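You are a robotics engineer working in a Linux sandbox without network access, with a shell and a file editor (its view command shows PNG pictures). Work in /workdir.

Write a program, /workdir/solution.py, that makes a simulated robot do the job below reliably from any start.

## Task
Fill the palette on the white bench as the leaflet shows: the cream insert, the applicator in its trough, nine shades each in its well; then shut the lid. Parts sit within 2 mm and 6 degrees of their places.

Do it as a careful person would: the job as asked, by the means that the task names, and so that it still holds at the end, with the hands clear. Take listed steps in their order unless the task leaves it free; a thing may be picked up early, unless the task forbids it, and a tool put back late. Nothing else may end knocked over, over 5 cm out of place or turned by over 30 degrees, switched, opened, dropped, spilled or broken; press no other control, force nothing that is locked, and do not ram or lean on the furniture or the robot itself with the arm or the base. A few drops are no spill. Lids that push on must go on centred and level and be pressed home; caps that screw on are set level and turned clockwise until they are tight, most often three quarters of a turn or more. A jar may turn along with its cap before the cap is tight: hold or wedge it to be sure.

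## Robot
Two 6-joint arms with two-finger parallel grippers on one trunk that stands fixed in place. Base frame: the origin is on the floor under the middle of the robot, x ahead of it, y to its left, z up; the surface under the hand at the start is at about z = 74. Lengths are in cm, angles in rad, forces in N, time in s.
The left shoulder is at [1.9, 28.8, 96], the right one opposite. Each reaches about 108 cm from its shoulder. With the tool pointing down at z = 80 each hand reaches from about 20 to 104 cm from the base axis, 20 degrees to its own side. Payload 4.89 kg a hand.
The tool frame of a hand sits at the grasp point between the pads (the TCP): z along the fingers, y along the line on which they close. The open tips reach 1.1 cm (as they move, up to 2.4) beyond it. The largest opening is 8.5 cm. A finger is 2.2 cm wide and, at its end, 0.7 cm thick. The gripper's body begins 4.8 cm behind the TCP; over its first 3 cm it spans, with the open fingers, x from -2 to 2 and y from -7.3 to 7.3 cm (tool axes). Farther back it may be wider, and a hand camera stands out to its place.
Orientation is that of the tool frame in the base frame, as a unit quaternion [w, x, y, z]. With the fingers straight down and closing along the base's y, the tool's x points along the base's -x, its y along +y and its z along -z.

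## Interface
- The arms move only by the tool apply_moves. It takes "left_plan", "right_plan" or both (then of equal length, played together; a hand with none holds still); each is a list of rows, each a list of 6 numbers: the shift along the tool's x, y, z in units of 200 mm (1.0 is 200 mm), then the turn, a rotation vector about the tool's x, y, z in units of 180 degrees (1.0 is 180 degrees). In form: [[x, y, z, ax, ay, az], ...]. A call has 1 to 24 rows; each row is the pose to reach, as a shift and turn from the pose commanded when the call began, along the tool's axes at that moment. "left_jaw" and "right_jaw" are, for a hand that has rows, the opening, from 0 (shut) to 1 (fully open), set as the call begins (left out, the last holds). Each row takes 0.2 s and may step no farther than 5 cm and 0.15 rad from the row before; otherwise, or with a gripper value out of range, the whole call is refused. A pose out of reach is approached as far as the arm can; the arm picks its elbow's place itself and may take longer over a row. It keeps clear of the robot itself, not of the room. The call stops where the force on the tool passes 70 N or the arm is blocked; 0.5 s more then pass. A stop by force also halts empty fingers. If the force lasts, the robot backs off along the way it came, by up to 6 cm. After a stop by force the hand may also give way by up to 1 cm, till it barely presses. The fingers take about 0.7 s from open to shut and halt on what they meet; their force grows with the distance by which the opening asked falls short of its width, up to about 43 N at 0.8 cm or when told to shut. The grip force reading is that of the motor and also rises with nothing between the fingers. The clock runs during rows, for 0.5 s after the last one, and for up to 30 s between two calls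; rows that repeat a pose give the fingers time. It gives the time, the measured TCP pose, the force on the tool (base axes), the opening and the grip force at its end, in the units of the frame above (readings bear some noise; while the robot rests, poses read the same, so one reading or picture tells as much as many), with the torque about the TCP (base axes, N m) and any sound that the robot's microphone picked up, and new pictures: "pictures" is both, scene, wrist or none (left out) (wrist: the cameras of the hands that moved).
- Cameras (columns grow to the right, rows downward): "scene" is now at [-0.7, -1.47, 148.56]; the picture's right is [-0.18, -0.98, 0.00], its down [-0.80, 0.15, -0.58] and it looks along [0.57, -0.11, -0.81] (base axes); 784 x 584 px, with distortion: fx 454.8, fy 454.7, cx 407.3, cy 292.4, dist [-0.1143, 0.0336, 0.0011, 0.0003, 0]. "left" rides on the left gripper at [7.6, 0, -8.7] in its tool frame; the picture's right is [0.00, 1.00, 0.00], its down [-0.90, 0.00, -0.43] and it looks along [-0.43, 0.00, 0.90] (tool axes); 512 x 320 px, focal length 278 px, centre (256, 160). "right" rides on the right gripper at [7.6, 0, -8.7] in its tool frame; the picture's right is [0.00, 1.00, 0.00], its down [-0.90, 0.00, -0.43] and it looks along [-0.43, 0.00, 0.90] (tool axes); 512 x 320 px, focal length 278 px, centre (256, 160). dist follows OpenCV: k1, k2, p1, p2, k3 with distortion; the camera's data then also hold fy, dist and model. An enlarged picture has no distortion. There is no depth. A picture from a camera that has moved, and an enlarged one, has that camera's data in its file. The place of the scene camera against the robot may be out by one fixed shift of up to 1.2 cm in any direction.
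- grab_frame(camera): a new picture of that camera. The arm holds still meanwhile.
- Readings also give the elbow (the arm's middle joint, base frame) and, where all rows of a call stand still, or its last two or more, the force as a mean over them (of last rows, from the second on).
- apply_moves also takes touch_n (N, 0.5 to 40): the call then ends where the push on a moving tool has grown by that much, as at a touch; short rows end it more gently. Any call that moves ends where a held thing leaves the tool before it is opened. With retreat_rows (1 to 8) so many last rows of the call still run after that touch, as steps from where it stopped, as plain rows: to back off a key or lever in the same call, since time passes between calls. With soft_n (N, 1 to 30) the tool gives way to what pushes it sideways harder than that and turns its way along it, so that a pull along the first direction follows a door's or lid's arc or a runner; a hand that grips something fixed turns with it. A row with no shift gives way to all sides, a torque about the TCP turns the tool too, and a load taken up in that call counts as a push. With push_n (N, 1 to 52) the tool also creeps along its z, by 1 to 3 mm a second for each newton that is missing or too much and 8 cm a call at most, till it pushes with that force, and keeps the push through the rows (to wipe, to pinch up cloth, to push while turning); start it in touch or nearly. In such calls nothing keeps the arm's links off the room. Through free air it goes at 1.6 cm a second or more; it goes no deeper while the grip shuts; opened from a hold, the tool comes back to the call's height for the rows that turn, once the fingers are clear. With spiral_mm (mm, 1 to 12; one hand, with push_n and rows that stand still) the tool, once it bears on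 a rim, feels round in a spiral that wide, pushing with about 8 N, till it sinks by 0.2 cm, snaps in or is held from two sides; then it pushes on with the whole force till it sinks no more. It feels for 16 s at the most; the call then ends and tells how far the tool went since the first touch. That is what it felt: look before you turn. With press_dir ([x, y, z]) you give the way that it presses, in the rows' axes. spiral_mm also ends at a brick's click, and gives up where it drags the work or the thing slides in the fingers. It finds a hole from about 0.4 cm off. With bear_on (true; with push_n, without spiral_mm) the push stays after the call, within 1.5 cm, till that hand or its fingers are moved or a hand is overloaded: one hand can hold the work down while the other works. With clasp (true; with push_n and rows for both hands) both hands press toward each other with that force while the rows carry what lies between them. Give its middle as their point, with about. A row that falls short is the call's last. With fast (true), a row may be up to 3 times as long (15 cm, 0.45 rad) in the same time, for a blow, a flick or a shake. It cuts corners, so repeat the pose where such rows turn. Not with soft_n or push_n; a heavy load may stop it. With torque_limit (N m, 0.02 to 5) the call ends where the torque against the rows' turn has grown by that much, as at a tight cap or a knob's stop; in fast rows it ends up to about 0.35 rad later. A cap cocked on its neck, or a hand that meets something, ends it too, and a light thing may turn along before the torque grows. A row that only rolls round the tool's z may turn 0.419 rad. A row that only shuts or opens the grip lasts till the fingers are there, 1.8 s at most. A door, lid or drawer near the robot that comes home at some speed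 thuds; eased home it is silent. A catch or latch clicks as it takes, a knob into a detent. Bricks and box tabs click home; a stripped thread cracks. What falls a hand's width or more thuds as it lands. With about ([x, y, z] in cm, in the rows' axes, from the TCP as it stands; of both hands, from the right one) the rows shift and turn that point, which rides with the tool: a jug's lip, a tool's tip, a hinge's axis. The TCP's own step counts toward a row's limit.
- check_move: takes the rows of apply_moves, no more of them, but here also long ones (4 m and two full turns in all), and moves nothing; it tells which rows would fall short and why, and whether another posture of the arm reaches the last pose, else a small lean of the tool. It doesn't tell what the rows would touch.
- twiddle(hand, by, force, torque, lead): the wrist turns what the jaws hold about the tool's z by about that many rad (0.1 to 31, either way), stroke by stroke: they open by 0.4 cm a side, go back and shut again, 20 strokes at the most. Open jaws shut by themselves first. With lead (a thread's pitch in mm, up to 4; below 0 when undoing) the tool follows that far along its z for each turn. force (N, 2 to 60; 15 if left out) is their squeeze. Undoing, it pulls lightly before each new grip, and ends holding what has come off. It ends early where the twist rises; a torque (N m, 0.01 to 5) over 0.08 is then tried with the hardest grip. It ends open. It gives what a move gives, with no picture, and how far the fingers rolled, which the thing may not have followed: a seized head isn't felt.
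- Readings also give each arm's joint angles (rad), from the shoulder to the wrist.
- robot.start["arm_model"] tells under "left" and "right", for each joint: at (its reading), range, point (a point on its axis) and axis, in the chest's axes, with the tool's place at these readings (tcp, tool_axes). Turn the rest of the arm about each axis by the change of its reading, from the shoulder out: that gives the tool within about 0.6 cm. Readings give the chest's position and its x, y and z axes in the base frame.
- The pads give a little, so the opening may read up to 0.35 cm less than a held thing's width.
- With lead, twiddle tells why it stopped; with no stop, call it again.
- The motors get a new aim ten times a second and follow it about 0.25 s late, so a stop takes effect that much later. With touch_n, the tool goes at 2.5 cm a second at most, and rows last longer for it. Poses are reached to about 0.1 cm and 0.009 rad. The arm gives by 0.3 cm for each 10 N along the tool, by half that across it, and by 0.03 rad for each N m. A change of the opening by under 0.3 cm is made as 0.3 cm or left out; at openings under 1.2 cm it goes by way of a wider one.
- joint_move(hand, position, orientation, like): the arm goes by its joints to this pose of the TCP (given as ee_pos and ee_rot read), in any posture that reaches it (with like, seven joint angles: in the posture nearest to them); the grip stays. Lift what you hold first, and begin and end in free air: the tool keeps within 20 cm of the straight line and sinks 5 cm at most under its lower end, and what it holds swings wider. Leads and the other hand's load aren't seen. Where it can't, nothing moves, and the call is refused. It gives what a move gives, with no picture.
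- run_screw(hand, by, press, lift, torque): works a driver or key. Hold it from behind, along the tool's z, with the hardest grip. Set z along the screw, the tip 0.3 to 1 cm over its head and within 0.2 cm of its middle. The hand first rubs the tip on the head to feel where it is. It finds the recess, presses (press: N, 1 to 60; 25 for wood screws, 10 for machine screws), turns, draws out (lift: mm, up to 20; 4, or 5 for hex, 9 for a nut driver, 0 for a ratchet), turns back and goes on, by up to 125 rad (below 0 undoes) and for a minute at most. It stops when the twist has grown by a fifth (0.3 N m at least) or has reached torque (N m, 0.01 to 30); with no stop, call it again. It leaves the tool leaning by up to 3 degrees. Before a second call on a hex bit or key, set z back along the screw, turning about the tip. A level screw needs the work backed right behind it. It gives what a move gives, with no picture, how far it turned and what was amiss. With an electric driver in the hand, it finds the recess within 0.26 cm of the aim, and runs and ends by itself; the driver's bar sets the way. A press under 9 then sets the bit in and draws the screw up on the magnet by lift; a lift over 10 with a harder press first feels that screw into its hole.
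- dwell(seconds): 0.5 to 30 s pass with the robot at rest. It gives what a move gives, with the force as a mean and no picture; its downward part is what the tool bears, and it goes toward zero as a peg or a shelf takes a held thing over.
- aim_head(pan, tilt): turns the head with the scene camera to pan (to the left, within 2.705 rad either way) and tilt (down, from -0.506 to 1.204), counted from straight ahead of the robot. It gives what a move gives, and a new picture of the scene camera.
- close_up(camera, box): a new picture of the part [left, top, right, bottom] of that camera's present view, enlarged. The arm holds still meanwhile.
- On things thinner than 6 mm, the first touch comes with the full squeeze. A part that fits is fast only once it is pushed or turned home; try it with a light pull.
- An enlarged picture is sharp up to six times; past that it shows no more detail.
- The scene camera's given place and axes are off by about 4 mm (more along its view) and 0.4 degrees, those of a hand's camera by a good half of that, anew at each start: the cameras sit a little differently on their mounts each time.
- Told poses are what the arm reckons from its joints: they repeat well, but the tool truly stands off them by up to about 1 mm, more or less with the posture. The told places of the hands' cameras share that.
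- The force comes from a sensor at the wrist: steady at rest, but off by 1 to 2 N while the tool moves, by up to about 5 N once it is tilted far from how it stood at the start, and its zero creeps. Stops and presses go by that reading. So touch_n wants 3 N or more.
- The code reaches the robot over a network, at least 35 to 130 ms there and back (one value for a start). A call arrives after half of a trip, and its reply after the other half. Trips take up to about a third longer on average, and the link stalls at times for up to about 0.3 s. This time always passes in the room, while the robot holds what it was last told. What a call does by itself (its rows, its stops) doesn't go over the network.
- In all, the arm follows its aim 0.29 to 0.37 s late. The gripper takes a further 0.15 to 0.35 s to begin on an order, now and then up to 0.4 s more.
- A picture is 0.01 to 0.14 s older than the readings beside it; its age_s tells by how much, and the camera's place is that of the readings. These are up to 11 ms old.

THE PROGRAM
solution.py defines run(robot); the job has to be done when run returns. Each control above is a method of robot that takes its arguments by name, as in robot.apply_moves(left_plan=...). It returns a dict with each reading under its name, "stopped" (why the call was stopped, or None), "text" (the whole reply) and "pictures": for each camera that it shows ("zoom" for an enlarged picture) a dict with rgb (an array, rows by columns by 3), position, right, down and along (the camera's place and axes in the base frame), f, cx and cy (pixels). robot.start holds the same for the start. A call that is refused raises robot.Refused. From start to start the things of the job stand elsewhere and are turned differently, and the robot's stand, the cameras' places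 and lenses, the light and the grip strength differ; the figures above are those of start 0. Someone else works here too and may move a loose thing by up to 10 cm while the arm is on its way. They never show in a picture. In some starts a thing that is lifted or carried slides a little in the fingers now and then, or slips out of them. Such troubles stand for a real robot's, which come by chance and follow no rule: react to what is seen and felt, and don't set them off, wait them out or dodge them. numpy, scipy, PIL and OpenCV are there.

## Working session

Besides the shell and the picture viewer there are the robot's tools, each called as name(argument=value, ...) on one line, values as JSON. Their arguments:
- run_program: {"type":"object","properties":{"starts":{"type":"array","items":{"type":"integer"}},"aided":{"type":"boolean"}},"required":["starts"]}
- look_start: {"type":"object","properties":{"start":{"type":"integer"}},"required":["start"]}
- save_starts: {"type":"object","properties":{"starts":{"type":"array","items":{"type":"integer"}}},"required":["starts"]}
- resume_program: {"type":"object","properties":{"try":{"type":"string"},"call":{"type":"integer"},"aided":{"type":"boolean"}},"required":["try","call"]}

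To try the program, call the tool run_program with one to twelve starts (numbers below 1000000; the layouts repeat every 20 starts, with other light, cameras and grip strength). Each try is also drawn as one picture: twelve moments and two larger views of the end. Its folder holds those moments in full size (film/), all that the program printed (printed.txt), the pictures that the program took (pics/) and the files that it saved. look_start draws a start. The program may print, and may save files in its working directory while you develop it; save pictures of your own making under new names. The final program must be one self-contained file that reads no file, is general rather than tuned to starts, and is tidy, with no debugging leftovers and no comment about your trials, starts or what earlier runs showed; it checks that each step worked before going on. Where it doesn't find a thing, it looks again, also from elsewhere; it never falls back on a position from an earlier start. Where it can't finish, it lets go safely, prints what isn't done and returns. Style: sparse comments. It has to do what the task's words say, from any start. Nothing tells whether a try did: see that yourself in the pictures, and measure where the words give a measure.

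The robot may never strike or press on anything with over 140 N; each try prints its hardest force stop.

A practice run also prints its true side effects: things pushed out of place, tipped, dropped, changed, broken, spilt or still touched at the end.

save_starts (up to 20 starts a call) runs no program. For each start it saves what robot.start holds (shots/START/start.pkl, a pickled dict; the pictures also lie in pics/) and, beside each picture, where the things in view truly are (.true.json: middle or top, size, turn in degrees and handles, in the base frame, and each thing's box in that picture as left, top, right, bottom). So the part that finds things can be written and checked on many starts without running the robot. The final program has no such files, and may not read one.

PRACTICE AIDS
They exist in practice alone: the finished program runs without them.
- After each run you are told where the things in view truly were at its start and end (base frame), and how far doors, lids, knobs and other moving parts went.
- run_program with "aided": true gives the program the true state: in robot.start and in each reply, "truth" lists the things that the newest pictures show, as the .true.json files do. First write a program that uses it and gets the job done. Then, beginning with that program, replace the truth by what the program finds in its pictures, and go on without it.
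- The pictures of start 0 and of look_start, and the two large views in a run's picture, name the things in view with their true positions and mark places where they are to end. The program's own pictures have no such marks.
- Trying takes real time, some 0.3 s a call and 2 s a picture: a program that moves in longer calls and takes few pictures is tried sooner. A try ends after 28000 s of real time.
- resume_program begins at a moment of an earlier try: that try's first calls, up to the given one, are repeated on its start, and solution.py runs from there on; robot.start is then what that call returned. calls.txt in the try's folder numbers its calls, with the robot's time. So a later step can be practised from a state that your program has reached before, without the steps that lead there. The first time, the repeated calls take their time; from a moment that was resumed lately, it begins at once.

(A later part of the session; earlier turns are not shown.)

```bash
cd /workdir && cat src/c_job.py
```

```text
# ---------------------------------------------------------------- the job

TOLERANCE, NUDGES = 0.2, 6
CARRY_HEIGHT, DROP_HEIGHT = 1.4, 0.05
SAFE_HEIGHT = 13.5
OVER_LEAFLET = BENCH + 33
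FREE = (0.3, 0.3, 0.6, 0.2, 0.2, 0.1)
ANY_HEIGHT = (0.3, 0.3, 1.0, 0.01, 0.01, 0.1)
LEVEL = (0.15, 0.15, 0.01, 0.001, 0.001, 0.01)
LYING = (0.2, 0.2, 0.01, 0.001, 0.001, 0.03)
GRIPPED = (0.07, 0.06, 0.01, 0.003, 0.01, 0.02)
SLID = (0.004, 0.06, 0.25, 0.003, 0.02, 0.02)
LOOKALIKES = {"peach": "cocoa", "cocoa": "peach"}
PARTS = [INSERT, APPLICATOR, *PANS]


class Stuck(Exception):
    """The job can't go on."""


def yaws_like(yaw, period):
    """The wrist's turns that match a yaw, those with the camera toward the robot first."""
    period = period or np.pi / 12
    return sorted((y for y in wrap(yaw, period) + period * np.arange(-12, 13) if abs(y) < 2.2), key=abs)


def lid_edge(angle, length=LID_LENGTH):
    return np.array([0.0, HINGE_Y - length * np.cos(angle), length * np.sin(angle)])


OPEN_LID = np.array([lid_edge(LID_OPEN, length) + [x, 0, 0] for length in np.linspace(0.5, LID_LENGTH, 15)
                     for x in np.linspace(-PALETTE_HALF[0], PALETTE_HALF[0], 13)])


def lid_gap(palette, poses, boxes):
    lid = palette(OPEN_LID)
    return min(inside_boxes(pose.local(lid), boxes).min() for pose in poses)


def over_rim(points):
    """Which points, in the palette's frame, lie over it but not over its pocket."""
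    in_pocket = np.abs(points[:, :2] - [0, POCKET_Y]).max(1) < POCKET_HALF
    return (np.abs(points[:, :2]) < PALETTE_HALF).all(1) & ~in_pocket


def in_rim(points):
    """Which points, in the palette's frame, lie within its rim or its hinge."""
    return over_rim(points) & (points[:, 2] < np.where(points[:, 1] > HINGE_Y - 0.4, 0.3, -0.1))


def meeting(giver):
    """The poses of a hand that holds something out and of the one that faces it, both wrists well bent."""
    middle = Pose.level([52, 0, BENCH + 36], 0.55 * giver.side)
    return (middle @ Pose.leaning(0 * UP, -QUARTER * giver.side, [-QUARTER * giver.side, 0, 0]),
            middle @ Pose.leaning(0 * UP, 0.0, [QUARTER * giver.side, 0, 0]))


def best_of(fits):
    return max(fits, key=lambda found: found[1])


class Job:
    def __init__(self, robot):
        self.robot = robot
        self.hands = [Hand(robot, name, robot.start) for name in ("left", "right")]
        self.seen, self.false_leads = {}, []
        self.drawn = np.zeros(3)
        self.placed, self.flaws, self.shaken = set(), {}, False

    @property
    def palette(self):
        return self.seen["palette"]

    @property
    def left_to_do(self):
        return [part for part in PARTS if part not in self.placed]

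    @property
    def safe(self):
        """The height of the grasp point at which the fingers pass over the open lid."""
        return BENCH + PALETTE_HEIGHT + SAFE_HEIGHT

    def place_of(self, hand, part):
        """Where a part's frame is to end."""
        if part is PALETTE:
            offset = np.zeros(3)
        elif part is APPLICATOR:
            offset = [0, TROUGH_Y, -0.5]
        else:
            offset = WELLS.get(part.name, 0) + np.array([0, POCKET_Y, -POCKET_DEPTH - part.heights[0]])
        return self.palette.at_height(hand.rim) @ Pose.level(offset, 0)

    # ------------------------------------------------------------ getting about

    def rise(self, hand):
        if hand.tips < BENCH + PALETTE_HEIGHT + 0.8:
            hand.lift_off()
        if hand.aim.p[2] < self.safe - 0.5:
            hand.go_to_height(self.safe)

    def park(self, hand):
        for _ in range(3):
            if hand.parked:
                return
            self.rise(hand)
            drawn_back = Pose.level([min(hand.aim.p[0], 55), *hand.aim.p[1:]], hand.aim.yaw)
            hand.parked = hand.go(drawn_back, Pose.level([55, 45 * hand.side, BENCH + 40], 0))
        if not hand.parked:
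            raise Stuck(f"the {hand.name} arm can't get out of the way")

    def nearer_hand(self, point):
        divide = self.palette.p[1] + 2 if "palette" in self.seen else 0.0
        hand, other = self.hands if point[1] > divide else self.hands[::-1]
        self.park(other)
        return hand

    def hand_for(self, point):
        hand = self.nearer_hand(point)
        if hand.rim is None:
            self.prepare(hand)
        return hand

    def fly(self, hand, goal, **options):
        """Over the lid to a pose, and gently down. Tells whether nothing was in the way."""
        self.rise(hand)
        level = max(self.safe, goal.p[2], hand.aim.p[2] if hand.aim.p[0] > 66 else 0)
        arrived = hand.go(hand.aim.at_height(max(level, hand.aim.p[2])), goal.at_height(level),
                          goal.at_height(max(self.safe, goal.p[2])), rest=1, **options)
        return arrived and (goal.p[2] >= self.safe or hand.go(goal, step=1, rest=1, touch_n=5))

    def look_down(self, hand, point, yaw, half=None, height=0.0, past=3.0, aside=0.0, **options):
        self.fly(hand, Pose.level([*point[:2], self.safe + height], yaw).advanced([past, aside, 0]), **options)
        return hand.look(point, half) if half else hand.look()

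    def look_from_high(self, hand, point, half, aside=0.0):
        return self.look_down(hand, point, 0.0, half, OVER_LEAFLET - self.safe, -3, aside)

    def route(self, hand, goal, boxes):
        """The shortest low way to the goal that keeps clear of the lid, else the way over it."""
        start = hand.aim
        margin = min(1.2, lid_gap(self.palette, (start, goal), boxes) - 0.15)

        def clear(a, b):
            return lid_gap(self.palette, between(a, b, 1.5), boxes) > margin

        def length(way):
            return sum(apart(a.p, b.p) + abs(a.yaw - b.yaw) for a, b in itertools.pairwise([start, *way, goal]))

        if clear(start, goal):
            return [goal]
        farthest = max(start.p[0], goal.p[0], self.palette.p[0] + 5) + 6
        stops = [Pose.level([x, y, max(start.p[2], goal.p[2])], yaw) for yaw in (start.yaw, goal.yaw)
                 for x, y, _ in self.palette(grid((-16, -13, -10.5, 0, 10.5, 13, 16), np.arange(-2, 31, 3.5)))
                 if np.hypot(x, y) > 33 and x < farthest]
        ways = itertools.product([a for a in stops if clear(start, a)], [b for b in stops if clear(b, goal)])
        over = start.at_height(self.safe + 1), goal.at_height(self.safe + 1)
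        return [*next((way for way in sorted(ways, key=length)[:400] if clear(*way)), over), goal]

    def carry(self, hand, part, held, goal):
        boxes = np.r_[hand_boxes(hand.width), part.boxes(held)]
        for stop in self.route(hand, goal, boxes):
            if not hand.go(stop, step=3, rest=1) or not hand.holds(part):
                return False
        return True

    # ------------------------------------------------------------ finding things

    def avoided(self, part):
        others = [self.seen[name].p for name in self.seen if name == LOOKALIKES.get(part.name)]
        return others + [place for name, place in self.false_leads if name == part.name]

    def lies_there(self, part, pose):
        """Whether views from several sides agree on a find, which they don't on a print on the leaflet."""
        hand, centre = self.nearer_hand(pose.p), np.array([*pose.p[:2], BENCH + 1.0])
        finds = []
        for aside in (-8, 8, 0):
            view = self.look_from_high(hand, centre, max(part.half) + 3, aside)
            match = part.spot(view, centre, 2.5)
            if match and fit([view], part.outline, match[1], ANY_HEIGHT)[1] > part.agreement:
                gaps = [(apart(match[1].p, place), apart(view.camera.p, eye)) for place, eye in finds]
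                if any(baseline > 6 and parallax < 0.3 + 0.025 * baseline for parallax, baseline in gaps):
                    return True
                finds.append((match[1].p, view.camera.p))
        return False

    def best_match(self, part, searches):
        last = self.seen.get(part.name)
        for _ in range(3):
            matches = [match for view, centre, radius in searches
                       if (match := part.spot(view, centre, radius, self.avoided(part)))]
            if not matches:
                break
            score, pose = max(matches, key=lambda match: match[0] - (apart(match[1].p, last.p) / 150 if last else 0))
            if score > 0.8 or self.lies_there(part, pose):
                self.seen[part.name] = pose
                return True
            self.false_leads.append((part.name, pose.p))
        return False

    def survey(self, parts, pan=0.0):
        """Looks over the bench with the head camera."""
        for hand in self.hands:
            self.park(hand)
        frame = View(picture_of(self.robot.aim_head(pan=pan, tilt=0.92)))
        searches = []
        for y in (36, 0, -36):
            centre = np.array([57, y, BENCH + 1.4])
            reply = self.robot.close_up(camera="scene", box=zoom_box(frame, frame.camera, centre, 26))
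            searches.append((View(picture_of(reply), frame.white), centre, 27))
        return all([self.best_match(part, searches) for part in parts])

    def sweep(self, part):
        """Looks over the bench with the hands' cameras."""
        searches = []
        for hand, other in (self.hands, self.hands[::-1]):
            self.park(other)
            for x, y in itertools.product((40, 58, 74), (6, 34)):
                centre = np.array([x, y * hand.side, BENCH + 1.0])
                searches.append((self.look_from_high(hand, centre, 16), centre, 16))
        return self.best_match(part, searches)

    def look_around(self, hand, part, point):
        """Looks for a part from several sides of where it was."""
        centre = np.array([*point[:2], BENCH + 1.0])
        views = (self.look_down(hand, centre, yaw, 14, height=9, past=past)
                 for yaw, past in ((0, -3), (1.5, -3), (-1.5, -3), (0, -10)))
        return any(self.best_match(part, [(view, centre, 13)]) for view in views)

    def search(self, part):
        """Looks for a part all over the bench."""
        for pan in (0.0, 0.4, -0.4):
            if self.survey([part], pan) or (pan == 0 and self.sweep(part)):
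                return
            self.false_leads = []
        raise Stuck(f"the {part.name} is nowhere to be seen")

    def measure_palette(self, hand, load=NO_BOXES):
        for side, past in ((0, -2), (0, -2), (1, -2), (0, 1), (1, -5), (0, -2)):
            guess = self.palette.at_height(hand.rim or BENCH + PALETTE_HEIGHT)
            view = self.look_down(hand, guess.p, yaws_like(guess.yaw, QUARTER)[side], past=past).hidden_by(load)
            match = PALETTE.spot(view, guess.p, 12)
            if match and apart(match[1].p, guess.p) > 3:
                self.seen["palette"] = match[1]
            elif match:
                depth = 0.03 if hand.rim else 0.4
                pose, share = fit([view], PALETTE.outline, match[1], (0.3, 0.3, depth, 0.002, 0.002, 0.05), 0.5)
                if share > PALETTE.agreement:
                    self.seen["palette"] = Pose.level([*pose.p[:2], guess.p[2]], pose.yaw)
                    return view
            else:
                self.search(PALETTE)
                self.park(self.hands[hand is self.hands[0]])
        raise Stuck("the palette can't be measured")

    def touch_front(self, hand, height):
        """Sets the fingertips on the palette's front wall, or on the lid over it. Gives their height."""
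        yaw = yaws_like(self.palette.yaw + QUARTER, np.pi)[0]
        above = tips_at(self.palette([0, TROUGH_Y, height + 0.9]), yaw, 2.6)
        return hand.tips if self.fly(hand, above, width=2.6) and hand.feel_down_to(above.p[2] - 1.8) else None

    def prepare(self, hand):
        """Feels the rim's height and learns, from views of the palette, how the camera sits on the hand."""
        for _ in range(3):
            hand.white = self.measure_palette(hand).white
            rim = self.touch_front(hand, 0.0)
            if rim is None:
                continue
            centre, yaw = self.palette.at_height(rim).p, yaws_like(self.palette.yaw, QUARTER)[0]
            hand.lift_off()
            hand.go(hand.aim.moved(3.5 * UP), Pose.level(centre + 7 * UP, yaw), rest=1)
            views = [hand.look()] + [self.look_down(hand, centre, turn, 10, past=-1) for turn in (1.4, 0, -1.4)]
            matches = [PALETTE.spot(view, centre, 2) for view in views]
            if all(matches):
                mount, pose, share = calibrate([(view, match[1]) for view, match in zip(views, matches)],
                                               PALETTE.outline, self.palette.at_height(rim))
                if share > 0.75:
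                    hand.mount, hand.rim, self.seen["palette"] = mount, rim, pose
                    return
        raise Stuck(f"the {hand.name} camera can't be checked against the palette")

    # ------------------------------------------------------------ picking up

    def is_perched(self, hand, part, pose):
        """Whether a part rests in its tray as it was laid out."""
        level = abs(pose.p[2] - hand.rim - part.perch) < 0.3 and not part.leans_much(pose)
        return level and apart(pose.p, self.palette.p) > 9

    def grips(self, hand, part, pose, palette, missed=(), views=()):
        """The hand's poses for taking a part that keep clear of the lid, the best first."""
        yaws, perched = yaws_like(pose.yaw, part.period), self.is_perched(hand, part, pose)
        shifts = [0.0] if perched and part is not INSERT else part.shifts
        views = () if perched or part is INSERT else views
        # Fingers that reach under a part may catch what it lies on.
        depth = part.depth if perched or pose.p[2] < hand.rim - 0.15 else part.bite + 0.16
        if part is INSERT and perched:
            # Fingers closing on the ribs that lie on the tray's rails would take the tray along.
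            yaws = [yaw for yaw in yaws if abs(wrap(yaw - self.rails_bearing(pose), np.pi)) > QUARTER / 2]
        swing = pose.swing * min(1.0, 0.6 / pose.tilt) if part.leans_much(pose) else 0 * UP
        uphill = np.cross(UP, pose.swing) / pose.tilt if isinstance(part, Pan) and pose.tilt > 0.09 else 0 * UP
        rated = []
        for yaw, shift in itertools.product(yaws, shifts):
            along = spin(UP * yaw)[:, 0] @ uphill
            tips = Pose.leaning(pose.p, yaw, swing).advanced([shift + 0.4 * along, -hand.middle, -depth])
            goal = tips.advanced(UP * tip_reach(part.width))
            gap = lid_gap(palette, [goal.moved(UP * rise) for rise in (0, 2.5, 5.5)], hand_boxes(part.opening))
            ground = tips(footprints(part.opening))
            clutter = np.concatenate([[0.0], *(view.roughness(ground) for view in views)]).mean()
            tried = sum(np.exp(-apart(goal.p, old.p) ** 2) for old in missed if abs(wrap(yaw - old.yaw, np.pi)) < 0.5)
            cost = 0.3 * abs(yaw) + 0.6 * abs(shift) + 4 * (uphill @ uphill - along ** 2) + 15 * clutter + 3 * tried
< truncated lines 312-536 >
...and its place from close by. Gives the part's pose and whether the place shows."""
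        view = hand.look_at_load(part)
        held = self.in_hand(hand, view, part, held, SLID)
        if part not in PANS:
            view = hand.look()
        place = self.find_place(hand, view.hidden_by(part.boxes(held)), part)
        if place:
            self.follow(hand, part, place)
        return held, place is not None

    def stand_over(self, hand, part, held, yaw, height):
        """The hand's pose that has the part level over its place and nothing lower than `height` over the rim."""
        place = self.place_of(hand, part)
        yaw += wrap(place.yaw - held.yaw - yaw, part.period) if part.period else 0.0
        axes = spin(UP * yaw) @ spin(-held.swing * part.leans_much(held))
        middle = axes @ held(UP * sum(part.heights) / 2)
        return Pose([*(place.p - middle)[:2], hand.rim + height - hand.lowest(axes, part, held)], axes)

    def line_up(self, hand, part, held, yaw):
        """Lowers a part to just over its place and trims its stand on what the camera shows."""
        goal = self.stand_over(hand, part, held, yaw, DROP_HEIGHT)
        hand.go(goal.at_height(hand.aim.p[2]))
        hand.go(goal.moved(0.6 * UP), step=1)
        if hand.feel_down_to(goal.p[2], 0.15):
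            return False, held
        for _ in range(3):
            hand.settle(goal, 0.035)
            if not hand.holds(part):
                break
            if part is not INSERT:
                held, _ = self.sight(hand, part, held)
            goal = self.stand_over(hand, part, held, yaw, DROP_HEIGHT)
            error = hand.pose.change_to(goal)
            if np.hypot(*error[:2]) < 0.04 and abs(error[5]) * part.half[0] < 0.04 and abs(error[2]) < 0.05:
                break
        return hand.holds(part), held

    def put_in(self, hand, part, held):
        """Carries a part to its place and lets it go there, unless it is lost on the way."""
        for attempt in range(6):
            if hand.holds(part):
                hand.go_to_height(hand.rim + CARRY_HEIGHT - hand.lowest(hand.aim.R, part, held), step=0.6)
            if not hand.holds(part):
                return
            yaw = yaws_like(self.palette.yaw, part.period or QUARTER)[0]
            lookout = self.stand_over(hand, part, held, yaw, CARRY_HEIGHT)
            if not self.carry(hand, part, held, lookout):
                continue
            if part is INSERT:
                # Right over the pocket, the insert would hide its edges.
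                aside = np.copysign(1.0, -lookout.R[:, 1] @ self.palette.R[:, 1])
                hand.go(lookout.moved(spin(UP * yaw) @ [0.9, aside, 1.5 * attempt - 0.6]), step=1, rest=1)
            held, found = self.sight(hand, part, held)
            if not found or PALETTE.rim_share(hand.look().hidden_by(part.boxes(held)), self.palette) < 0.6:
                self.measure_palette(hand, part.boxes(held))
                self.fly(hand, self.stand_over(hand, part, held, yaw, CARRY_HEIGHT))
                continue
            ready, held = self.line_up(hand, part, held, yaw)
            if ready:
                if part is INSERT:
                    hand.feel_down_to(hand.aim.p[2] - 0.1 - POCKET_DEPTH)
                hand.set_jaw(part.loose)
                return
        raise Stuck(f"the {part.name} can't be brought to its place")

    def inspect(self, hand, part, half):
        """Views of a part's place from three sides, each set right on the edges around that place."""
        for _ in range(2):
            views = [self.look_down(hand, self.place_of(hand, part).p, yaw, half, past=-3) for yaw in hand.sides]
            found = {view: place for view in views if (place := self.find_place(hand, view, part))}
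            if len(found) > 1:
                self.follow(hand, part, mean_pose(list(found.values())))
                for view, place in found.items():
                    view.camera = self.place_of(hand, part) @ place.inverse() @ view.camera
                return list(found)
            self.measure_palette(hand)
        return []

    def check(self, hand, part, views):
        """A part's pose in the views, or None if it isn't near its place."""
        place = self.place_of(hand, part)
        if part is APPLICATOR:
            pose, share = best_of([fit(views, part.on_dark, place.advanced(shift), LYING, 0.3, 0.005)
                                   for shift in grid((-0.25, 0.25), (-0.3, 0, 0.3))])
            tilt = part.upright(fit(views, part.on_dark, pose, FREE, 0.3, 0.005)[0]).tilt
            return pose if share > 0.5 and tilt < 0.04 else None
        pose, share = self.measure(part, views, [place], (0.2, 0.2, 0.3, 0.1, 0.1, 0.05), 0.2, 0.005)
        if share < 0.75:
            guesses = [match[1] for view in views if (match := part.spot(view, place.p + 0.2 * UP, 1.5))]
            pose, share = best_of([(pose, share), self.measure(part, views, guesses, FREE, 0.3, 0.005)])
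        return pose if share > 0.5 else None

    def is_seated(self, hand, part, pose):
        place = self.place_of(hand, part)
        highest = pose.p[2] + part.half[0] * pose.tilt
        return apart(pose.p, place.p) < (0.14 if part is APPLICATOR else 0.25) and highest < place.p[2] + 0.19

    def stand_to_shove(self, hand, part, yaw, shift, opening):
        """The hand's pose over a well with each fingertip as low as what lies under it allows."""
        well = Pose.level(self.place_of(hand, part).p, yaw).advanced(shift)
        on_rim = over_rim(self.palette.local(well(tip_corners(opening)))).reshape(2, 2).any(0)
        heights = np.where(on_rim, -0.03, -0.1)
        roll = (heights[1] - heights[0]) / (part.width + FINGER)
        tips = well.at_height(hand.rim + heights.mean()).nudged([0, 0, 0, roll, 0, 0])
        return tips.advanced(UP * tip_reach(part.width))

    def shove_home(self, hand, part, pose, place, lower):
        """Narrows the fingers over a well, which shoves a pan that rests on its ribs until it drops in."""
        raised = pose.p - place.p - PAN_HALF * pose.R[:, 2]
        across, along, _ = np.abs(raised @ place.R)
        yaw = yaws_like(place.yaw + QUARTER * (across > along), np.pi)[0]
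        x, y, _ = Pose.level(place.p, yaw).local(pose.p)
        skew = abs(wrap(pose.yaw - place.yaw, QUARTER)) if part.period else 0.0
        opening = 2 * (PAN_HALF * (np.cos(skew) + np.sin(skew)) + abs(y) + 0.3)
        shift = [x, -hand.middle - 0.06 * np.sign(raised @ spin(UP * yaw)[:, 1]), 0]
        if not self.fly(hand, self.stand_to_shove(hand, part, yaw, shift, opening).moved(0.7 * UP), width=opening):
            return
        view = hand.look_at_load(part).hidden_by(part.boxes(hand.pose.inverse() @ pose))
        if place := self.find_place(hand, view, part):
            self.follow(hand, part, place)
        goal = self.stand_to_shove(hand, part, yaw, shift, opening).moved(-lower * UP)
        hand.settle(goal.moved(0.5 * UP))
        if not hand.feel_down_to(goal.p[2] + 0.08):
            hand.settle(goal, 0.025)
            hand.ease_jaw(opening, part.loose)
            hand.lift_off()
            hand.set_jaw(opening)

    def slide_home(self, hand, pose, place, play):
        """Slides the applicator along its trough by closing the fingers, one on it and one at the palette's side."""
        yaw, opening, gap = yaws_like(place.yaw + QUARTER, np.pi)[0], 4.8, 0.25
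        x, y, _ = place.local(pose.p)
        tips = Pose.level(place([-np.sign(x) * (PALETTE_HALF[0] + gap - opening / 2), y, 1.2]), yaw)
        # Only the corner of a leaning finger gets into the trough.
        front = np.sign(tips.R[:, 0] @ -place.R[:, 1])
        above = tips.nudged([0, 0, 0, 0, 0.3 * front, 0]).advanced([-0.65 * front, -hand.middle, tip_reach(opening)])
        if self.fly(hand, above, width=opening):
            hand.settle(above)
            if hand.feel_down_to(above.p[2] - 1.3, 0.06):
                hand.go(hand.aim.moved(-0.2 * UP), rest=2)
                hand.ease_jaw(opening, opening - gap - abs(x) - play)

    def roll_home(self, hand, pose, place):
        """Rolls the applicator in its trough with one fingertip; the other hangs outside the palette."""
        yaw, opening = yaws_like(place.yaw, np.pi)[0], 3.4
        x, y, _ = place.local(pose.p)
        start = np.clip(1.5 * y, -0.33, 0.33)
        stroke = np.clip(-np.sign(y) * max(0.4, 2 * abs(y)), -0.36 - start, 0.36 - start)
        above = tips_at(place([x, start - (opening + FINGER) / 2, 1.2]), yaw, opening)
        if self.fly(hand, above, width=opening) and hand.feel_down_to(above.p[2] - 1.1, 0.06):
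            hand.go(hand.aim.moved(-0.1 * UP), rest=1)
            hand.go(hand.aim.moved(stroke * place.R[:, 1]), step=0.1, rest=1)

    def seat(self, hand, part):
        """Checks a part that was let go and nudges it home if need be."""
        for nudges in range(NUDGES + 1):
            views = self.inspect(hand, part, max(part.half) + 2)
            pose = self.check(hand, part, views) if views else None
            if pose is None:
                return False
            self.seen[part.name], place = pose, self.place_of(hand, part)
            self.flaws.pop(part, None)
            if self.is_seated(hand, part, pose):
                return True
            x, y, _ = np.abs(place.local(pose.p))
            if part is APPLICATOR and nudges == NUDGES:
                # In its trough it can't be gripped again.
                self.flaws[part] = np.hypot(x, y)
                return True
            if part is APPLICATOR and y > min(x, 0.12):
                self.roll_home(hand, pose, place)
            elif part is APPLICATOR:
                self.slide_home(hand, pose, place, min(0.2 + 0.05 * nudges, 0.3))
            elif part in PANS and np.hypot(x, y) < 1.2 and nudges < NUDGES:
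                self.shove_home(hand, part, pose, place, min(0.02 * nudges, 0.07))
            else:
                return False
            self.shaken = True

    def fill(self, part, fumbled):
        for tries in range(7):
            fumbled |= tries > 0
            self.shaken |= fumbled
            if fumbled and part in PANS and self.lies_face_down(part):
                hand, held = self.turn_over(part)
            else:
                hand, held = self.pick(part, fumbled)
            if held:
                self.put_in(hand, part, held)
                # A hand that loses its load runs on a little.
                overrun = hand.travel * min(1.0, 5 / (np.linalg.norm(hand.travel) + 0.01))
                self.seen[part.name] = Pose.level(hand.pose(held.p) - overrun, hand.pose.yaw).at_height(hand.rim)
                hand.lift_off()
                hand.set_jaw(part.opening)
            if apart(self.seen[part.name].p, self.place_of(hand, part).p) < 3 and self.seat(hand, part):
                self.placed.add(part)
                return
        raise Stuck(f"the {part.name} won't sit in its place")

    def go_over(self):
        """Looks whether the parts put in so far still sit in their places; any that doesn't is to be done again."""
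        hand, self.shaken = self.hand_for(self.palette.p), False
        views = self.inspect(hand, INSERT, 8)
        for part in [part for part in PARTS if part in self.placed]:
            pose = self.check(hand, part, views) if views else None
            if not (pose and self.is_seated(hand, part, pose)) and not self.seat(hand, part):
                self.placed.remove(part)

    # ------------------------------------------------------------ the lid

    def swing_lid(self, hand):
        """Forks the fingers over the lid's edge, lifts it past upright and lets it down."""
        opening, yaw = 5.0, yaws_like(self.palette.yaw, np.pi)[0]

        def fork(degrees, side):
            angle = np.radians(degrees)
            depth = 1.6 if degrees > 45 else min(1.6, opening * np.tan(angle) - 0.3)
            return tips_at(self.palette(lid_edge(angle) - [0, side * (opening / 2 - 0.2), depth]), yaw, opening)

        if not self.fly(hand, fork(140, 0.6), width=opening):
            return
        hand.go(*[fork(degrees, 1) for degrees in range(140, 79, -10)], step=1)
        hand.go(*[fork(degrees, -1) for degrees in (60, 50, 40, 30, 20, 15, 10, 6)], step=0.7)
        hand.go(hand.aim.moved(-1.5 * self.palette.R[:, 1]), step=0.3)

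    def press_lid(self, hand):
        """Presses the lid's front until it is home. Tells whether it is."""
        if self.touch_front(hand, 2.0) is None and not hand.feel_down_to(hand.aim.p[2] - 2.0):
            return False
        if hand.tips < hand.rim + LID_SHUT_HEIGHT / 2:
            return False
        for _ in range(14):
            if hand.lift > 42 or (hand.lift > 10 and hand.clicked and hand.tips < hand.rim + LID_SHUT_HEIGHT + 0.1):
                break
            hand.go(hand.aim.moved(-0.25 * UP), step=0.1, rest=1)
        hand.go(hand.aim.moved(1.5 * UP), step=0.2)
        return hand.feel_down_to(hand.aim.p[2] - 2.0) and abs(hand.tips - hand.rim - LID_SHUT_HEIGHT) < 0.15

    def shut_lid(self):
        for _ in range(3):
            hand = self.hand_for(self.palette(lid_edge(LID_OPEN)))
            self.measure_palette(hand)
            hand.clicked = False
            self.swing_lid(hand)
            if self.press_lid(hand) or self.press_lid(hand):
                return
        raise Stuck("the lid won't shut")

    # ------------------------------------------------------------ the whole

    def do(self):
        self.survey([PALETTE, *PARTS])
        if "palette" not in self.seen:
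            self.search(PALETTE)
        handled = set()
        for _ in range(4 * len(PARTS)):
            if self.shaken and self.placed:
                self.go_over()
            elif self.left_to_do:
                part = self.left_to_do[0]
                self.fill(part, part in handled)
                handled.add(part)
                self.shaken |= not self.left_to_do
            elif np.linalg.norm(self.drawn) > 4:
                self.slide_palette(self.hand_for(self.palette.p), -0.6 * self.drawn)
                self.drawn = np.zeros(3)
            else:
                return self.shut_lid()
        raise Stuck("not all parts stay in their places")

    def let_go(self):
        for hand in self.hands:
            if hand.grip > 5 and hand.width > 0.4:
                hand.feel_down_to(BENCH + tip_reach(hand.width), 0.2)
                hand.set_jaw(hand.width + 1)
            with contextlib.suppress(Stuck):
                self.park(hand)


def run(robot):
    job = Job(robot)
    try:
        job.do()
    except (Stuck, robot.Refused) as reason:
        undone = [part.name for part in job.left_to_do] + ["lid"]
        print(f"Stopped: {reason}. Not done: {', '.join(undone)}.")
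    for part, error in job.flaws.items():
        if error > TOLERANCE:
            print(f"Not done: the {part.name} lies {10 * error:.1f} mm off its place.")
    job.let_go()
```

```bash
cd /workdir && sed -n 308,540p src/c_job.py
```

```text
            ground = tips(footprints(part.opening))
            clutter = np.concatenate([[0.0], *(view.roughness(ground) for view in views)]).mean()
            tried = sum(np.exp(-apart(goal.p, old.p) ** 2) for old in missed if abs(wrap(yaw - old.yaw, np.pi)) < 0.5)
            cost = 0.3 * abs(yaw) + 0.6 * abs(shift) + 4 * (uphill @ uphill - along ** 2) + 15 * clutter + 3 * tried
            rated.append((cost + (gap < 1.2) + 3 * in_rim(palette.local(ground)).any(), gap, goal))
        rated.sort(key=lambda grip: grip[0])
        return [goal for cost, gap, goal in rated if gap > 0.4 and cost < rated[0][0] + 3.5]

    def rails_bearing(self, insert):
        """The rails under the insert point to the nearest pan."""
        ways = [self.seen[pan.name].p - insert.p for pan in PANS if pan.name in self.seen]
        x, y, _ = min(ways, key=np.linalg.norm, default=insert.R[:, 0])
        return np.arctan2(y, x)

    def slide_palette(self, hand, shift):
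        """Draws the palette over the bench with the fingertips on its front wall."""
        self.measure_palette(hand)
        start, self.shaken = self.palette.p, True
        if self.touch_front(hand, 0.0) is not None:
            hand.go(hand.aim.moved(-0.2 * UP))
            hand.go(hand.aim.moved(shift), step=0.4, rest=1)
            self.seen["palette"] = self.palette.moved(shift)
        self.measure_palette(hand)
        self.drawn += (self.palette.p - start) * [1, 1, 0]

    def make_room(self, hand, has_room, attempt):
        """Draws the palette to where `has_room` is true of it: away from its lid's side, or past what stops it."""
        slant = (0, 1.5, 0.8)[attempt % 3]
        ways = [spin(UP * turn) @ -self.palette.R[:, 1] for turn in (slant, -slant)]
        shifts = (way * (distance + 0.3) for distance in np.arange(1, 7, 0.5) for way in ways
                  if has_room(self.palette.moved(way * distance)))
        self.slide_palette(hand, next(shifts, -4 * self.palette.R[:, 1]))

    def measure(self, part, views, guesses, spread=FREE, reach=0.3, slack=0.03):
        """A loose part's pose, which may be tilted, and how well it fits."""
        fits = [fit(facing, part.outline, guess, spread, reach, slack) for guess in guesses
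                if (facing := [view for view in views if view.faces(guess)])]
        fits = [(part.upright(pose), share) for pose, share in fits
                if not isinstance(part, Pan) or any(part.likeness(view, pose) for view in views)]
        pose, share = best_of(fits + [(None, 0.0)])
        if part is INSERT and 0.4 < share < 0.9:
            # The wells repeat, so a fit that is one well off looks nearly right.
            return best_of([fit(views, part.outline, pose.advanced(well), spread, reach, slack)
                            for well in WELLS.values()])
        return pose, share

    def locate(self, hand, part, yaw, closely):
        """Measures a part from over the lid, if need be from several sides. Gives the views that show it."""
        centre, size = self.seen[part.name].p, max(part.half)
        if not closely:
            view = self.look_down(hand, centre, yaw, size + 2.8, past=4 - size * 0.6)
            match = part.spot(view, centre, 2.8, self.avoided(part))
            if match and match[0] > 0.6:
                pose, share = fit([view], part.outline, match[1], ANY_HEIGHT)
                if share > 0.6:
                    self.seen[part.name] = part.upright(pose)
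                    return [view]
        centre = np.array([*centre[:2], hand.rim])
        views = [self.look_down(hand, centre, turn, size + 4.5, past=-2) for turn in hand.sides]
        guesses = [Pose(view.at_height(match[1].p, hand.rim + height), match[1].R)
                   for view, leaning in itertools.product(views, (False, True))
                   if (match := part.spot(view, centre, 4.5, self.avoided(part), leaning))
                   for height in (-0.7, -0.1, 0.5)]
        pose, share = self.measure(part, views, guesses)
        if share < part.agreement:
            return []
        self.seen[part.name] = pose
        return views

    def on_perch(self, hand, part, view, pose):
        """The finer pose of a part that rests in its tray as it should, else the pose as it is."""
        if not self.is_perched(hand, part, pose):
            return pose
        start = Pose.level(view.at_height(pose.p, hand.rim + part.perch), pose.yaw)
        level, share = fit([view], part.outline, start, LEVEL, 0.15)
        return level if share > 0.6 else pose

    def is_sunk(self, hand, part, pose):
        """Whether a part lies down in its place, where the fingers can't take it."""
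        place = self.place_of(hand, part)
        if part is APPLICATOR:
            return apart(pose.p, place.p) < 0.6 and pose.p[2] < hand.rim and pose.tilt < 0.04
        return apart(pose.p, place.p) < 0.12 and pose.p[2] + part.half[0] * pose.tilt < place.p[2] + 0.19

    def pick(self, part, fumbled):
        """Finds a part and grips it. Gives the hand and the part's pose in it."""
        shifts, missed, self.false_leads = 0, [], []
        if part.name not in self.seen:
            self.search(part)
        last_seen, failures = self.seen[part.name].p, 0
        for attempt in range(16):
            hand = self.hand_for(self.seen[part.name].p)
            options, views = self.grips(hand, part, self.seen[part.name], self.palette), []
            if options or fumbled:
                views = self.locate(hand, part, options[0].yaw if options else 0.0, fumbled or attempt > 2)
                failures = 0 if views else failures + 1
                if not views:
                    self.false_leads += [(part.name, self.seen[part.name].p)] * (failures > 1)
                    if not self.look_around(hand, part, last_seen):
                        self.search(part)
                    continue
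                last_seen = self.seen[part.name].p
                options = self.grips(hand, part, self.seen[part.name], self.palette, missed, views)
            pose = self.seen[part.name]
            if fumbled and self.is_sunk(hand, part, pose):
                return hand, None
            if not options:
                self.make_room(hand, lambda palette: self.grips(hand, part, pose, palette, missed, views), shifts)
                shifts += 1
                continue
            top = max(part.corners(pose)[:, 2].max(), hand.rim + 0.5)
            above = tips_at(np.array([*pose.p[:2], top + 1.5]), options[0].yaw, part.opening)
            if not self.fly(hand, above, width=part.opening):
                self.measure_palette(hand)
                continue
            near = hand.look(pose.p, max(part.half) + 1)
            if near.faces(pose):
                pose, share = self.measure(part, [*views, near], [pose])
                if share < 0.65 or fit([near], part.outline, pose, LEVEL, 0.15)[1] < 0.5:
                    continue
                self.seen[part.name] = pose = self.on_perch(hand, part, near, pose)
            options = self.grips(hand, part, pose, self.palette, missed, views)
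            options = [goal for goal in options if abs(goal.yaw - above.yaw) < 0.3]
            if options:
                missed.append(options[0])
                if held := self.grip(hand, part, pose, options[0], len(missed) < 4):
                    return hand, held
        raise Stuck(f"the {part.name} can't be picked up")

    def grip(self, hand, part, pose, goal, choosy):
        """Takes a part if the fingertips get far enough down its sides. Gives its pose in the hand."""
        above = goal.advanced(UP * (part.depth + 0.5 + np.sin(min(pose.tilt, 0.6))))
        hand.go(above.at_height(max(above.p[2], hand.aim.p[2])), above)
        grounded = hand.feel_to(goal)
        bite = hand.pose.local(pose.p)[2] + tip_reach(part.width) + pose.tilt * (not part.leans_much(pose))
        on_bench = hand.tips < hand.rim - PALETTE_HEIGHT + 0.15
        if bite < part.bite * (1 if choosy and not on_bench else 0.5):
            return None
        if grounded and (on_bench or bite < part.bite):
            hand.pinch(part.squeeze)
        else:
            hand.set_jaw(part.squeeze)
        if not hand.holds(part):
            hand.set_jaw(part.opening)
            return None
        held = hand.pose.inverse() @ pose
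        held = Pose.leaning([held.p[0], hand.middle, held.p[2]], 0, held.swing)
        return self.in_hand(hand, hand.look_at_load(part), part, held, GRIPPED)

    def take_over(self, taker, giver, part, face):
        """Grips a pan that the other hand holds out, by the two sides that are free."""
        for _ in range(3):
            if not giver.holds(part):
                break
            taker.go(face.advanced(6 * UP), width=part.opening, rest=1)
            pose, share = fit([taker.look(face.p, 3)], part.outline, face, (0.2, 0.2, 0.1, 0.01, 0.1, 0.02))
            goal = pose.advanced([0, -taker.middle, tip_reach(part.width) - part.depth])
            if share > 0.5:
                taker.settle(goal.advanced(1.6 * UP))
                if held := self.grip(taker, part, pose, goal, True):
                    giver.set_jaw(part.opening)
                    return held
        return None

    def lies_face_down(self, part):
        point, back = self.seen[part.name].p, UpturnedPan(part.name)
        hand = self.hand_for(point)
        return bool(self.locate(hand, back, 0.0, True)) or self.look_around(hand, back, point)

    def turn_over(self, part):
        """Passes a pan that lies face down from hand to hand. Gives the second hand and the pan's pose in it."""
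        for hand in self.hands:
            self.hand_for(self.palette.p + [0, 10 * hand.side, 0])
        giver, back = self.pick(UpturnedPan(part.name), True)
        if back is None:
            raise Stuck(f"the {part.name} lies face down in its well")
        taker, found_at = self.hands[giver is self.hands[0]], giver.aim
        (offer, ready), held = meeting(giver), None
        way = [found_at.at_height(offer.p[2]), Pose.level(offer.p, offer.yaw)]
        self.rise(giver)
        if giver.go(*way, offer, step=3, rest=1) and giver.holds(part):
            taker.go(ready.advanced(14 * UP))
            held = self.take_over(taker, giver, part, Pose(giver.pose(back(-PAN_THICK * UP)), ready.R))
            taker.go(taker.aim.advanced(3 * UP), ready.advanced(14 * UP), step=1)
            self.park(taker)
        giver.go(*way[::-1], step=3)
        if giver.holds(part):
            self.fly(giver, found_at)
            giver.set_jaw(part.opening)
        if held:
            self.park(giver)
            self.fly(taker, self.stand_over(taker, part, held, 0.0, SAFE_HEIGHT))
        return taker, held

    # ------------------------------------------------------------ putting in

    def in_hand(self, hand, view, part, held, spread):
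        """Measures the held part anew. Once gripped, it can only slide down or tip in the fingers."""
        expected = hand.pose @ held
        pose, share = fit([view], part.held_outline, expected, spread, 0.25)
        if share < 0.6:
            starts = [expected.moved(-slide * UP).nudged(np.r_[0, 0, 0, 0, lean, 0])
                      for slide in (0.2, 0.5, -0.2) for lean in (0, -0.3, 0.3)]
            spread = (*spread[:4], 0.15, spread[5])
            pose, share = best_of([fit([view], part.held_outline, start, spread, 0.25) for start in starts])
            if share < 0.7:
                return held
        held = hand.pose.inverse() @ pose
        hand.middles.append(held.p[1])
        return Pose([held.p[0], hand.middle, held.p[2]], held.R)

    def find_place(self, hand, view, part):
        """Measures a part's place on the edges around it. None if they aren't where they were."""
        base = INSERT if part in PANS else PALETTE
        expected = self.place_of(hand, base)
        pose, share = fit([view], base.outline, expected, LEVEL)
        if share < 0.92:
            starts = [expected.advanced(shift) for shift in grid(*[(0, -0.35, 0.35)] * 2)]
            pose, share = best_of([fit([view], base.outline, start, LEVEL) for start in starts])
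        if share < (0.85 if base is INSERT else 0.65):
            return None
        return pose @ expected.inverse() @ self.place_of(hand, part)

    def follow(self, hand, part, place):
        """Takes note of where the palette stands, from where a part's place was found."""
        self.seen["palette"] = mean_pose([place @ self.place_of(hand, part).inverse() @ self.place_of(hand, PALETTE)])

    def sight(self, hand, part, held):
        """Measures the held part and its place from close by. Gives the part's pose and whether the place shows."""
        view = hand.look_at_load(part)
        held = self.in_hand(hand, view, part, held, SLID)
        if part not in PANS:
            view = hand.look()
```

```bash
cd /workdir && cat tr.sh; ls runs/059_start201; grep -n -i "slide_palette\|make_room\|drag" runs/059_start201/trace.txt | cut -c1-220 | head -40
```

```text
#!/bin/bash
# tr.sh run from to [all]
if [ -z "$4" ]; then F='< fit|< spot'; else F='^$'; fi
grep -Ev "$F" runs/$1/trace.txt | awk -F'[][]' -v a=${2:-0} -v b=${3:-9999} '$2>=a && $2<=b' | sed 's/   */ /g; s/ t0.000//g' | cut -c1-${W:-170}
calls.txt
film
film.png
pics
printed.txt
solution.py
trace.txt
views.pkl
376:[272]  > make_room  right <function Job.pick.<locals>.<lambda> at 0x7ff93dcc6700> 0
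377:[272]   > slide_palette  right [-0.396  1.238  0.   ]
386:[283]   < slide_palette -> None
387:[283]  < make_room -> None
```

```bash
cd /workdir && grep -n "measure_palette" runs/059_start201/trace.txt | cut -c1-220 | head -40; cat src/d_debug.py | head -70
```

```text
55:[20]   < measure_palette  right -> V10
65:[37]   < measure_palette  right -> V16
173:[113]   < measure_palette  left -> V38
380:[274]    < measure_palette  right -> V81
385:[283]    < measure_palette  right -> V82
1160:[734] < measure_palette  right -> V223


# ======== development only
import pickle, functools, time, traceback
np.set_printoptions(suppress=True, linewidth=200, precision=3)
LOG = []; TRUE = {}; OUT = open('trace.txt', 'w'); STATE = dict(calls=0, depth=0)
def _f(v):
    if isinstance(v, Pose): return '<%.2f %.2f %.2f y%.1f t%.3f>' % (*v.p, np.degrees(v.yaw), v.tilt)
    if isinstance(v, (Part, Hand)): return v.name
    if isinstance(v, View): return 'V%s' % getattr(v, 'n', '')
    if isinstance(v, (tuple, list)): return '(' + ' '.join(map(_f, v)) + ')'
    if isinstance(v, (float, np.floating)): return '%.2f' % v
    if isinstance(v, np.ndarray): return str(v.round(3)) if v.size < 8 else 'arr'
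    if isinstance(v, (Job, Outline)): return ''
    return str(v)
def note(*a):
    print('[%d]' % STATE['calls'] + ' ' * STATE['depth'], *map(_f, a), file=OUT, flush=True)
def _wrap(owner, name, before=False):
    raw = owner.__dict__[name] if isinstance(owner, type) else owner[name]
    static = isinstance(raw, staticmethod); fn = raw.__func__ if static else raw
    def w(*a, **k):
        if before: note('>', name, *a)
        STATE['depth'] += 1
        try: r = fn(*a, **k)
        finally: STATE['depth'] -= 1
        note('<', name, *(() if before else a), '->', r); return r
    if isinstance(owner, type): setattr(owner, name, staticmethod(w) if static else w)
    else: owner[name] = w
for n in 'fill search look_around sweep survey prepare make_room slide_palette shove_home locate roll_home slide_home swing_lid go_over lies_there turn_over take_over lies_face_down'.split(): _wrap(Job, n, True)
for n in 'measure measure_palette touch_front on_perch grip in_hand find_place check is_seated press_lid route put_in'.split(): _wrap(Job, n)
_wrap(globals(), 'fit'); _wrap(globals(), 'calibrate'); _wrap(Hand, 'feel_to'); _wrap(Part, 'spot')
_init = View.__init__
def _vinit(self, picture, white=None, mount=np.zeros(6), tool=None, boxes=None):
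    _init(self, picture, white, mount, tool, boxes); self.n = len(LOG)
    LOG.append(dict(pic=dict(picture, rgb=cv2.imencode('.png', picture['rgb'])[1]), white=white, mount=mount, tool=tool and (tool.p, tool.R), boxes=boxes))
View.__init__ = _vinit
def true_of(part):
    key = {'insert': 'well insert'}.get(part.name, part.name)
    for n, o in TRUE.items():
        if key in n: return o
_ih = Job.in_hand
def _in(self, hand, view, part, held, spread):
    r = _ih(self, hand, view, part, held, spread); o = true_of(part)
    if o and part in PANS and spread is SLID:
        ins = true_of(INSERT); yaw = self.palette.yaw
        well = Pose.level(ins['centre'], yaw)(WELLS[part.name])
        note('AIM', hand, part, ((np.array(o['centre']) - well) @ hand.pose.R)[:2], 'tips', hand.tips - hand.rim)
    if o: note('TRUE held', part.name, hand.pose.local(np.array(o['centre']) - UP * sum(part.heights) / 2), 'tilt', o['tilt'], 'est', r)
    return r
Job.in_hand = _in
_settle = Hand.settle
def _s(self, goal, *a):
    c = STATE['calls']; _settle(self, goal, *a); note('settle', STATE['calls'] - c, self.pose.change_to(goal))
Hand.settle = _s
_jaw = Hand.set_jaw
def _j(self, w):
    _jaw(self, w); note('jaw', w, '->', self.width, self.grip, 'lift', self.lift, self.pose)
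Hand.set_jaw = _j
_take = Hand.pinch
def _t(self, w):
    _take(self, w); note('pinch', w, self.width, self.grip, 'lift', self.lift, self.pose)
Hand.pinch = _t
class Spy:
    def __init__(s, r): s.r = r; s.start = r.start; s.Refused = r.Refused
    def __getattr__(s, n):
        def call(**k):
            r = getattr(s.r, n)(**k); STATE['calls'] += 1
            for o in r.get('truth', []): TRUE[o['name']] = o
            h = [l for l in r.get('text', '').splitlines() if 'heard' in l or 'short' in l]
            if h or (r.get('stopped') and 'touch_n' not in k): note('!!', (r.get('stopped') or '')[:110], *[x[:150] for x in h])
```

View /workdir/runs/059_start201/film.png

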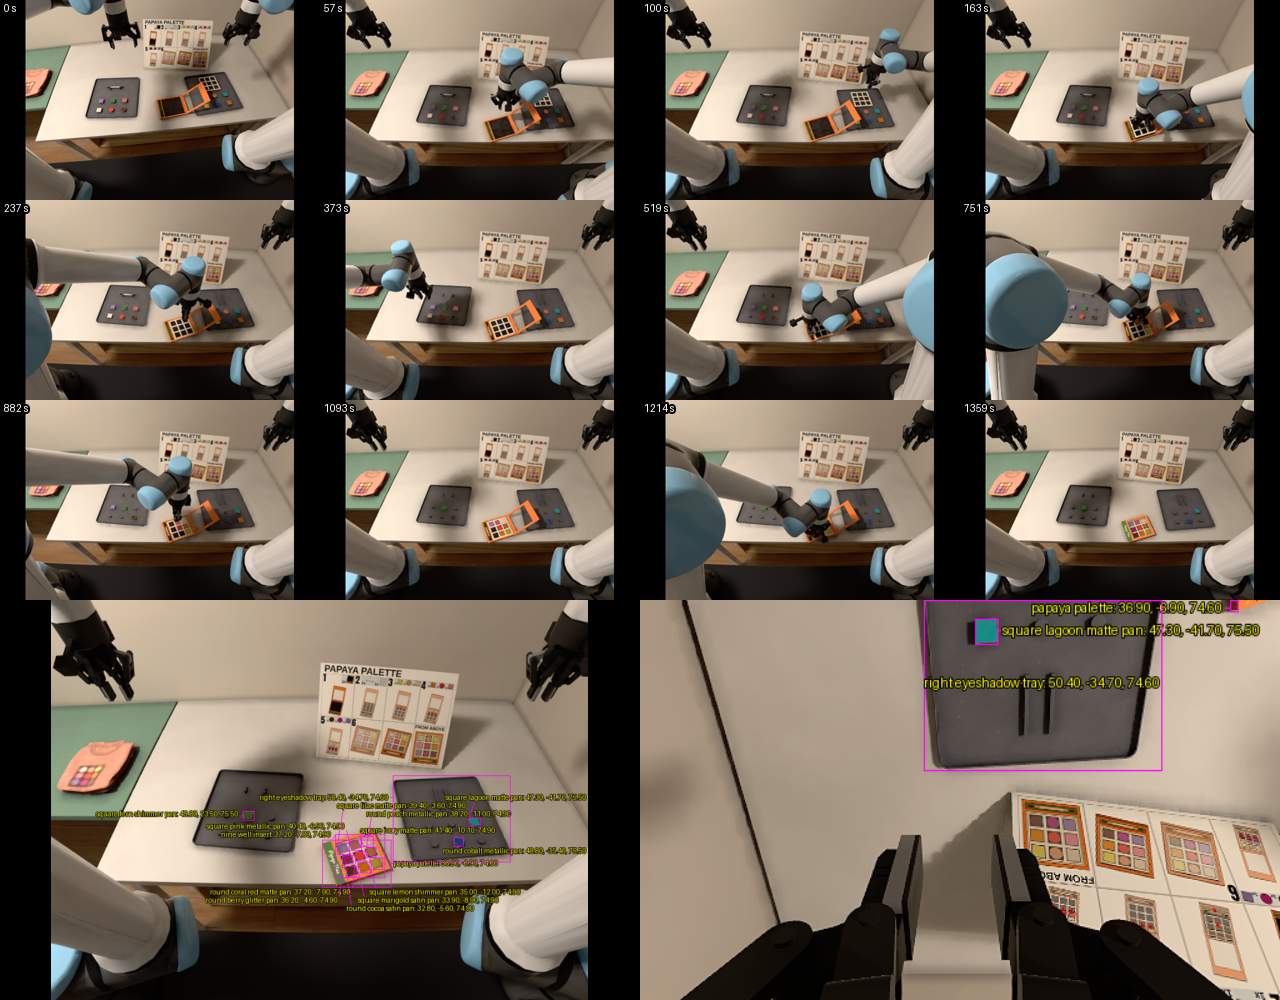

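```bash
cd /workdir && W=150 ./tr.sh 059_start201 0 45 all | grep -v "spot" | head -60; grep -n "spot.*palette" runs/059_start201/trace.txt | cut -c1-200 | head
```

```text
[2] > survey (palette insert applicator ivory peach lemon pink coral marigold lilac berry cocoa)
[8] > lies_there insert <56.83 -34.33 75.40 y3.0>
[10] < fit (V6) <56.33 -34.50 75.00 y3.0> (0.30 0.30 1.00 0.01 0.01 0.10) -> (<56.18 -34.55 75.62 y3.7 t0.005> 1.00)
[12] < fit (V7) <56.33 -34.67 75.00 y3.0> (0.30 0.30 1.00 0.01 0.01 0.10) -> (<56.12 -34.56 75.70 y3.7 t0.005> 1.00)
[12] < lies_there -> True
[12] > lies_there applicator <59.88 23.12 75.40 y88.0>
[15] < fit (V8) <59.50 22.50 75.00 y84.0> (0.30 0.30 1.00 0.01 0.01 0.10) -> (<59.30 22.40 75.72 y85.2 t0.001> 1.00)
[17] < fit (V9) <59.38 22.12 75.00 y84.0> (0.30 0.30 1.00 0.01 0.01 0.10) -> (<59.21 22.32 75.87 y85.2 t0.002> 1.00)
[17] < lies_there -> True
[17] < survey -> False
[17] > fill insert False
[18] > prepare right
[20] < fit (V10) <42.43 -9.14 75.20 y-176.0> (0.30 0.30 0.40 0.00 0.00 0.05) 0.50 -> (<42.50 -9.12 75.20 y-174.1 t0.001> 1.00)
[20] < measure_palette right -> V10
[23] < feel_to right <41.93 -3.41 76.69 y-84.0 t0.001> 0.10 -> True
[23] < touch_front right 0.00 -> 74.68
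[37] < fit (V16) <36.78 -7.98 75.20 y-164.0> (0.30 0.30 0.40 0.00 0.00 0.05) 0.50 -> (<37.17 -8.02 75.17 y-162.7 t0.001> 0.99)
[37] < measure_palette right -> V16
[40] < feel_to right <35.47 -2.52 76.69 y-72.6 t0.001> 0.10 -> True
[40] < touch_front right 0.00 -> 75.14
2:[8]  < spot palette V3 [57.  36.  75.4] 27 () -> None
3:[8]  < spot palette V4 [57.   0.  75.4] 27 () -> (0.93 <42.71 -8.86 75.40 y-172.0 t0.000>)
4:[8]  < spot palette V5 [ 57.  -36.   75.4] 27 () -> (0.86 <42.71 -9.14 75.40 y-176.0 t0.000>)
53:[20]    < spot palette V10 [42.714 -8.857 75.2  ] 12 -> (0.96 <42.43 -9.14 75.20 y-176.0 t0.000>)
58:[33]   < spot palette V11 [42.496 -9.12  74.684] 2 -> None
59:[33]   < spot palette V12 [42.496 -9.12  74.684] 2 -> None
60:[33]   < spot palette V13 [42.496 -9.12  74.684] 2 -> None
61:[33]   < spot palette V14 [42.496 -9.12  74.684] 2 -> None
62:[35]    < spot palette V15 [42.496 -9.12  75.2  ] 12 -> (0.65 <37.35 -7.69 75.20 y-164.0 t0.000>)
63:[37]    < spot palette V16 [37.353 -7.692 75.2  ] 12 -> (0.73 <36.78 -7.98 75.20 y-164.0 t0.000>)
```

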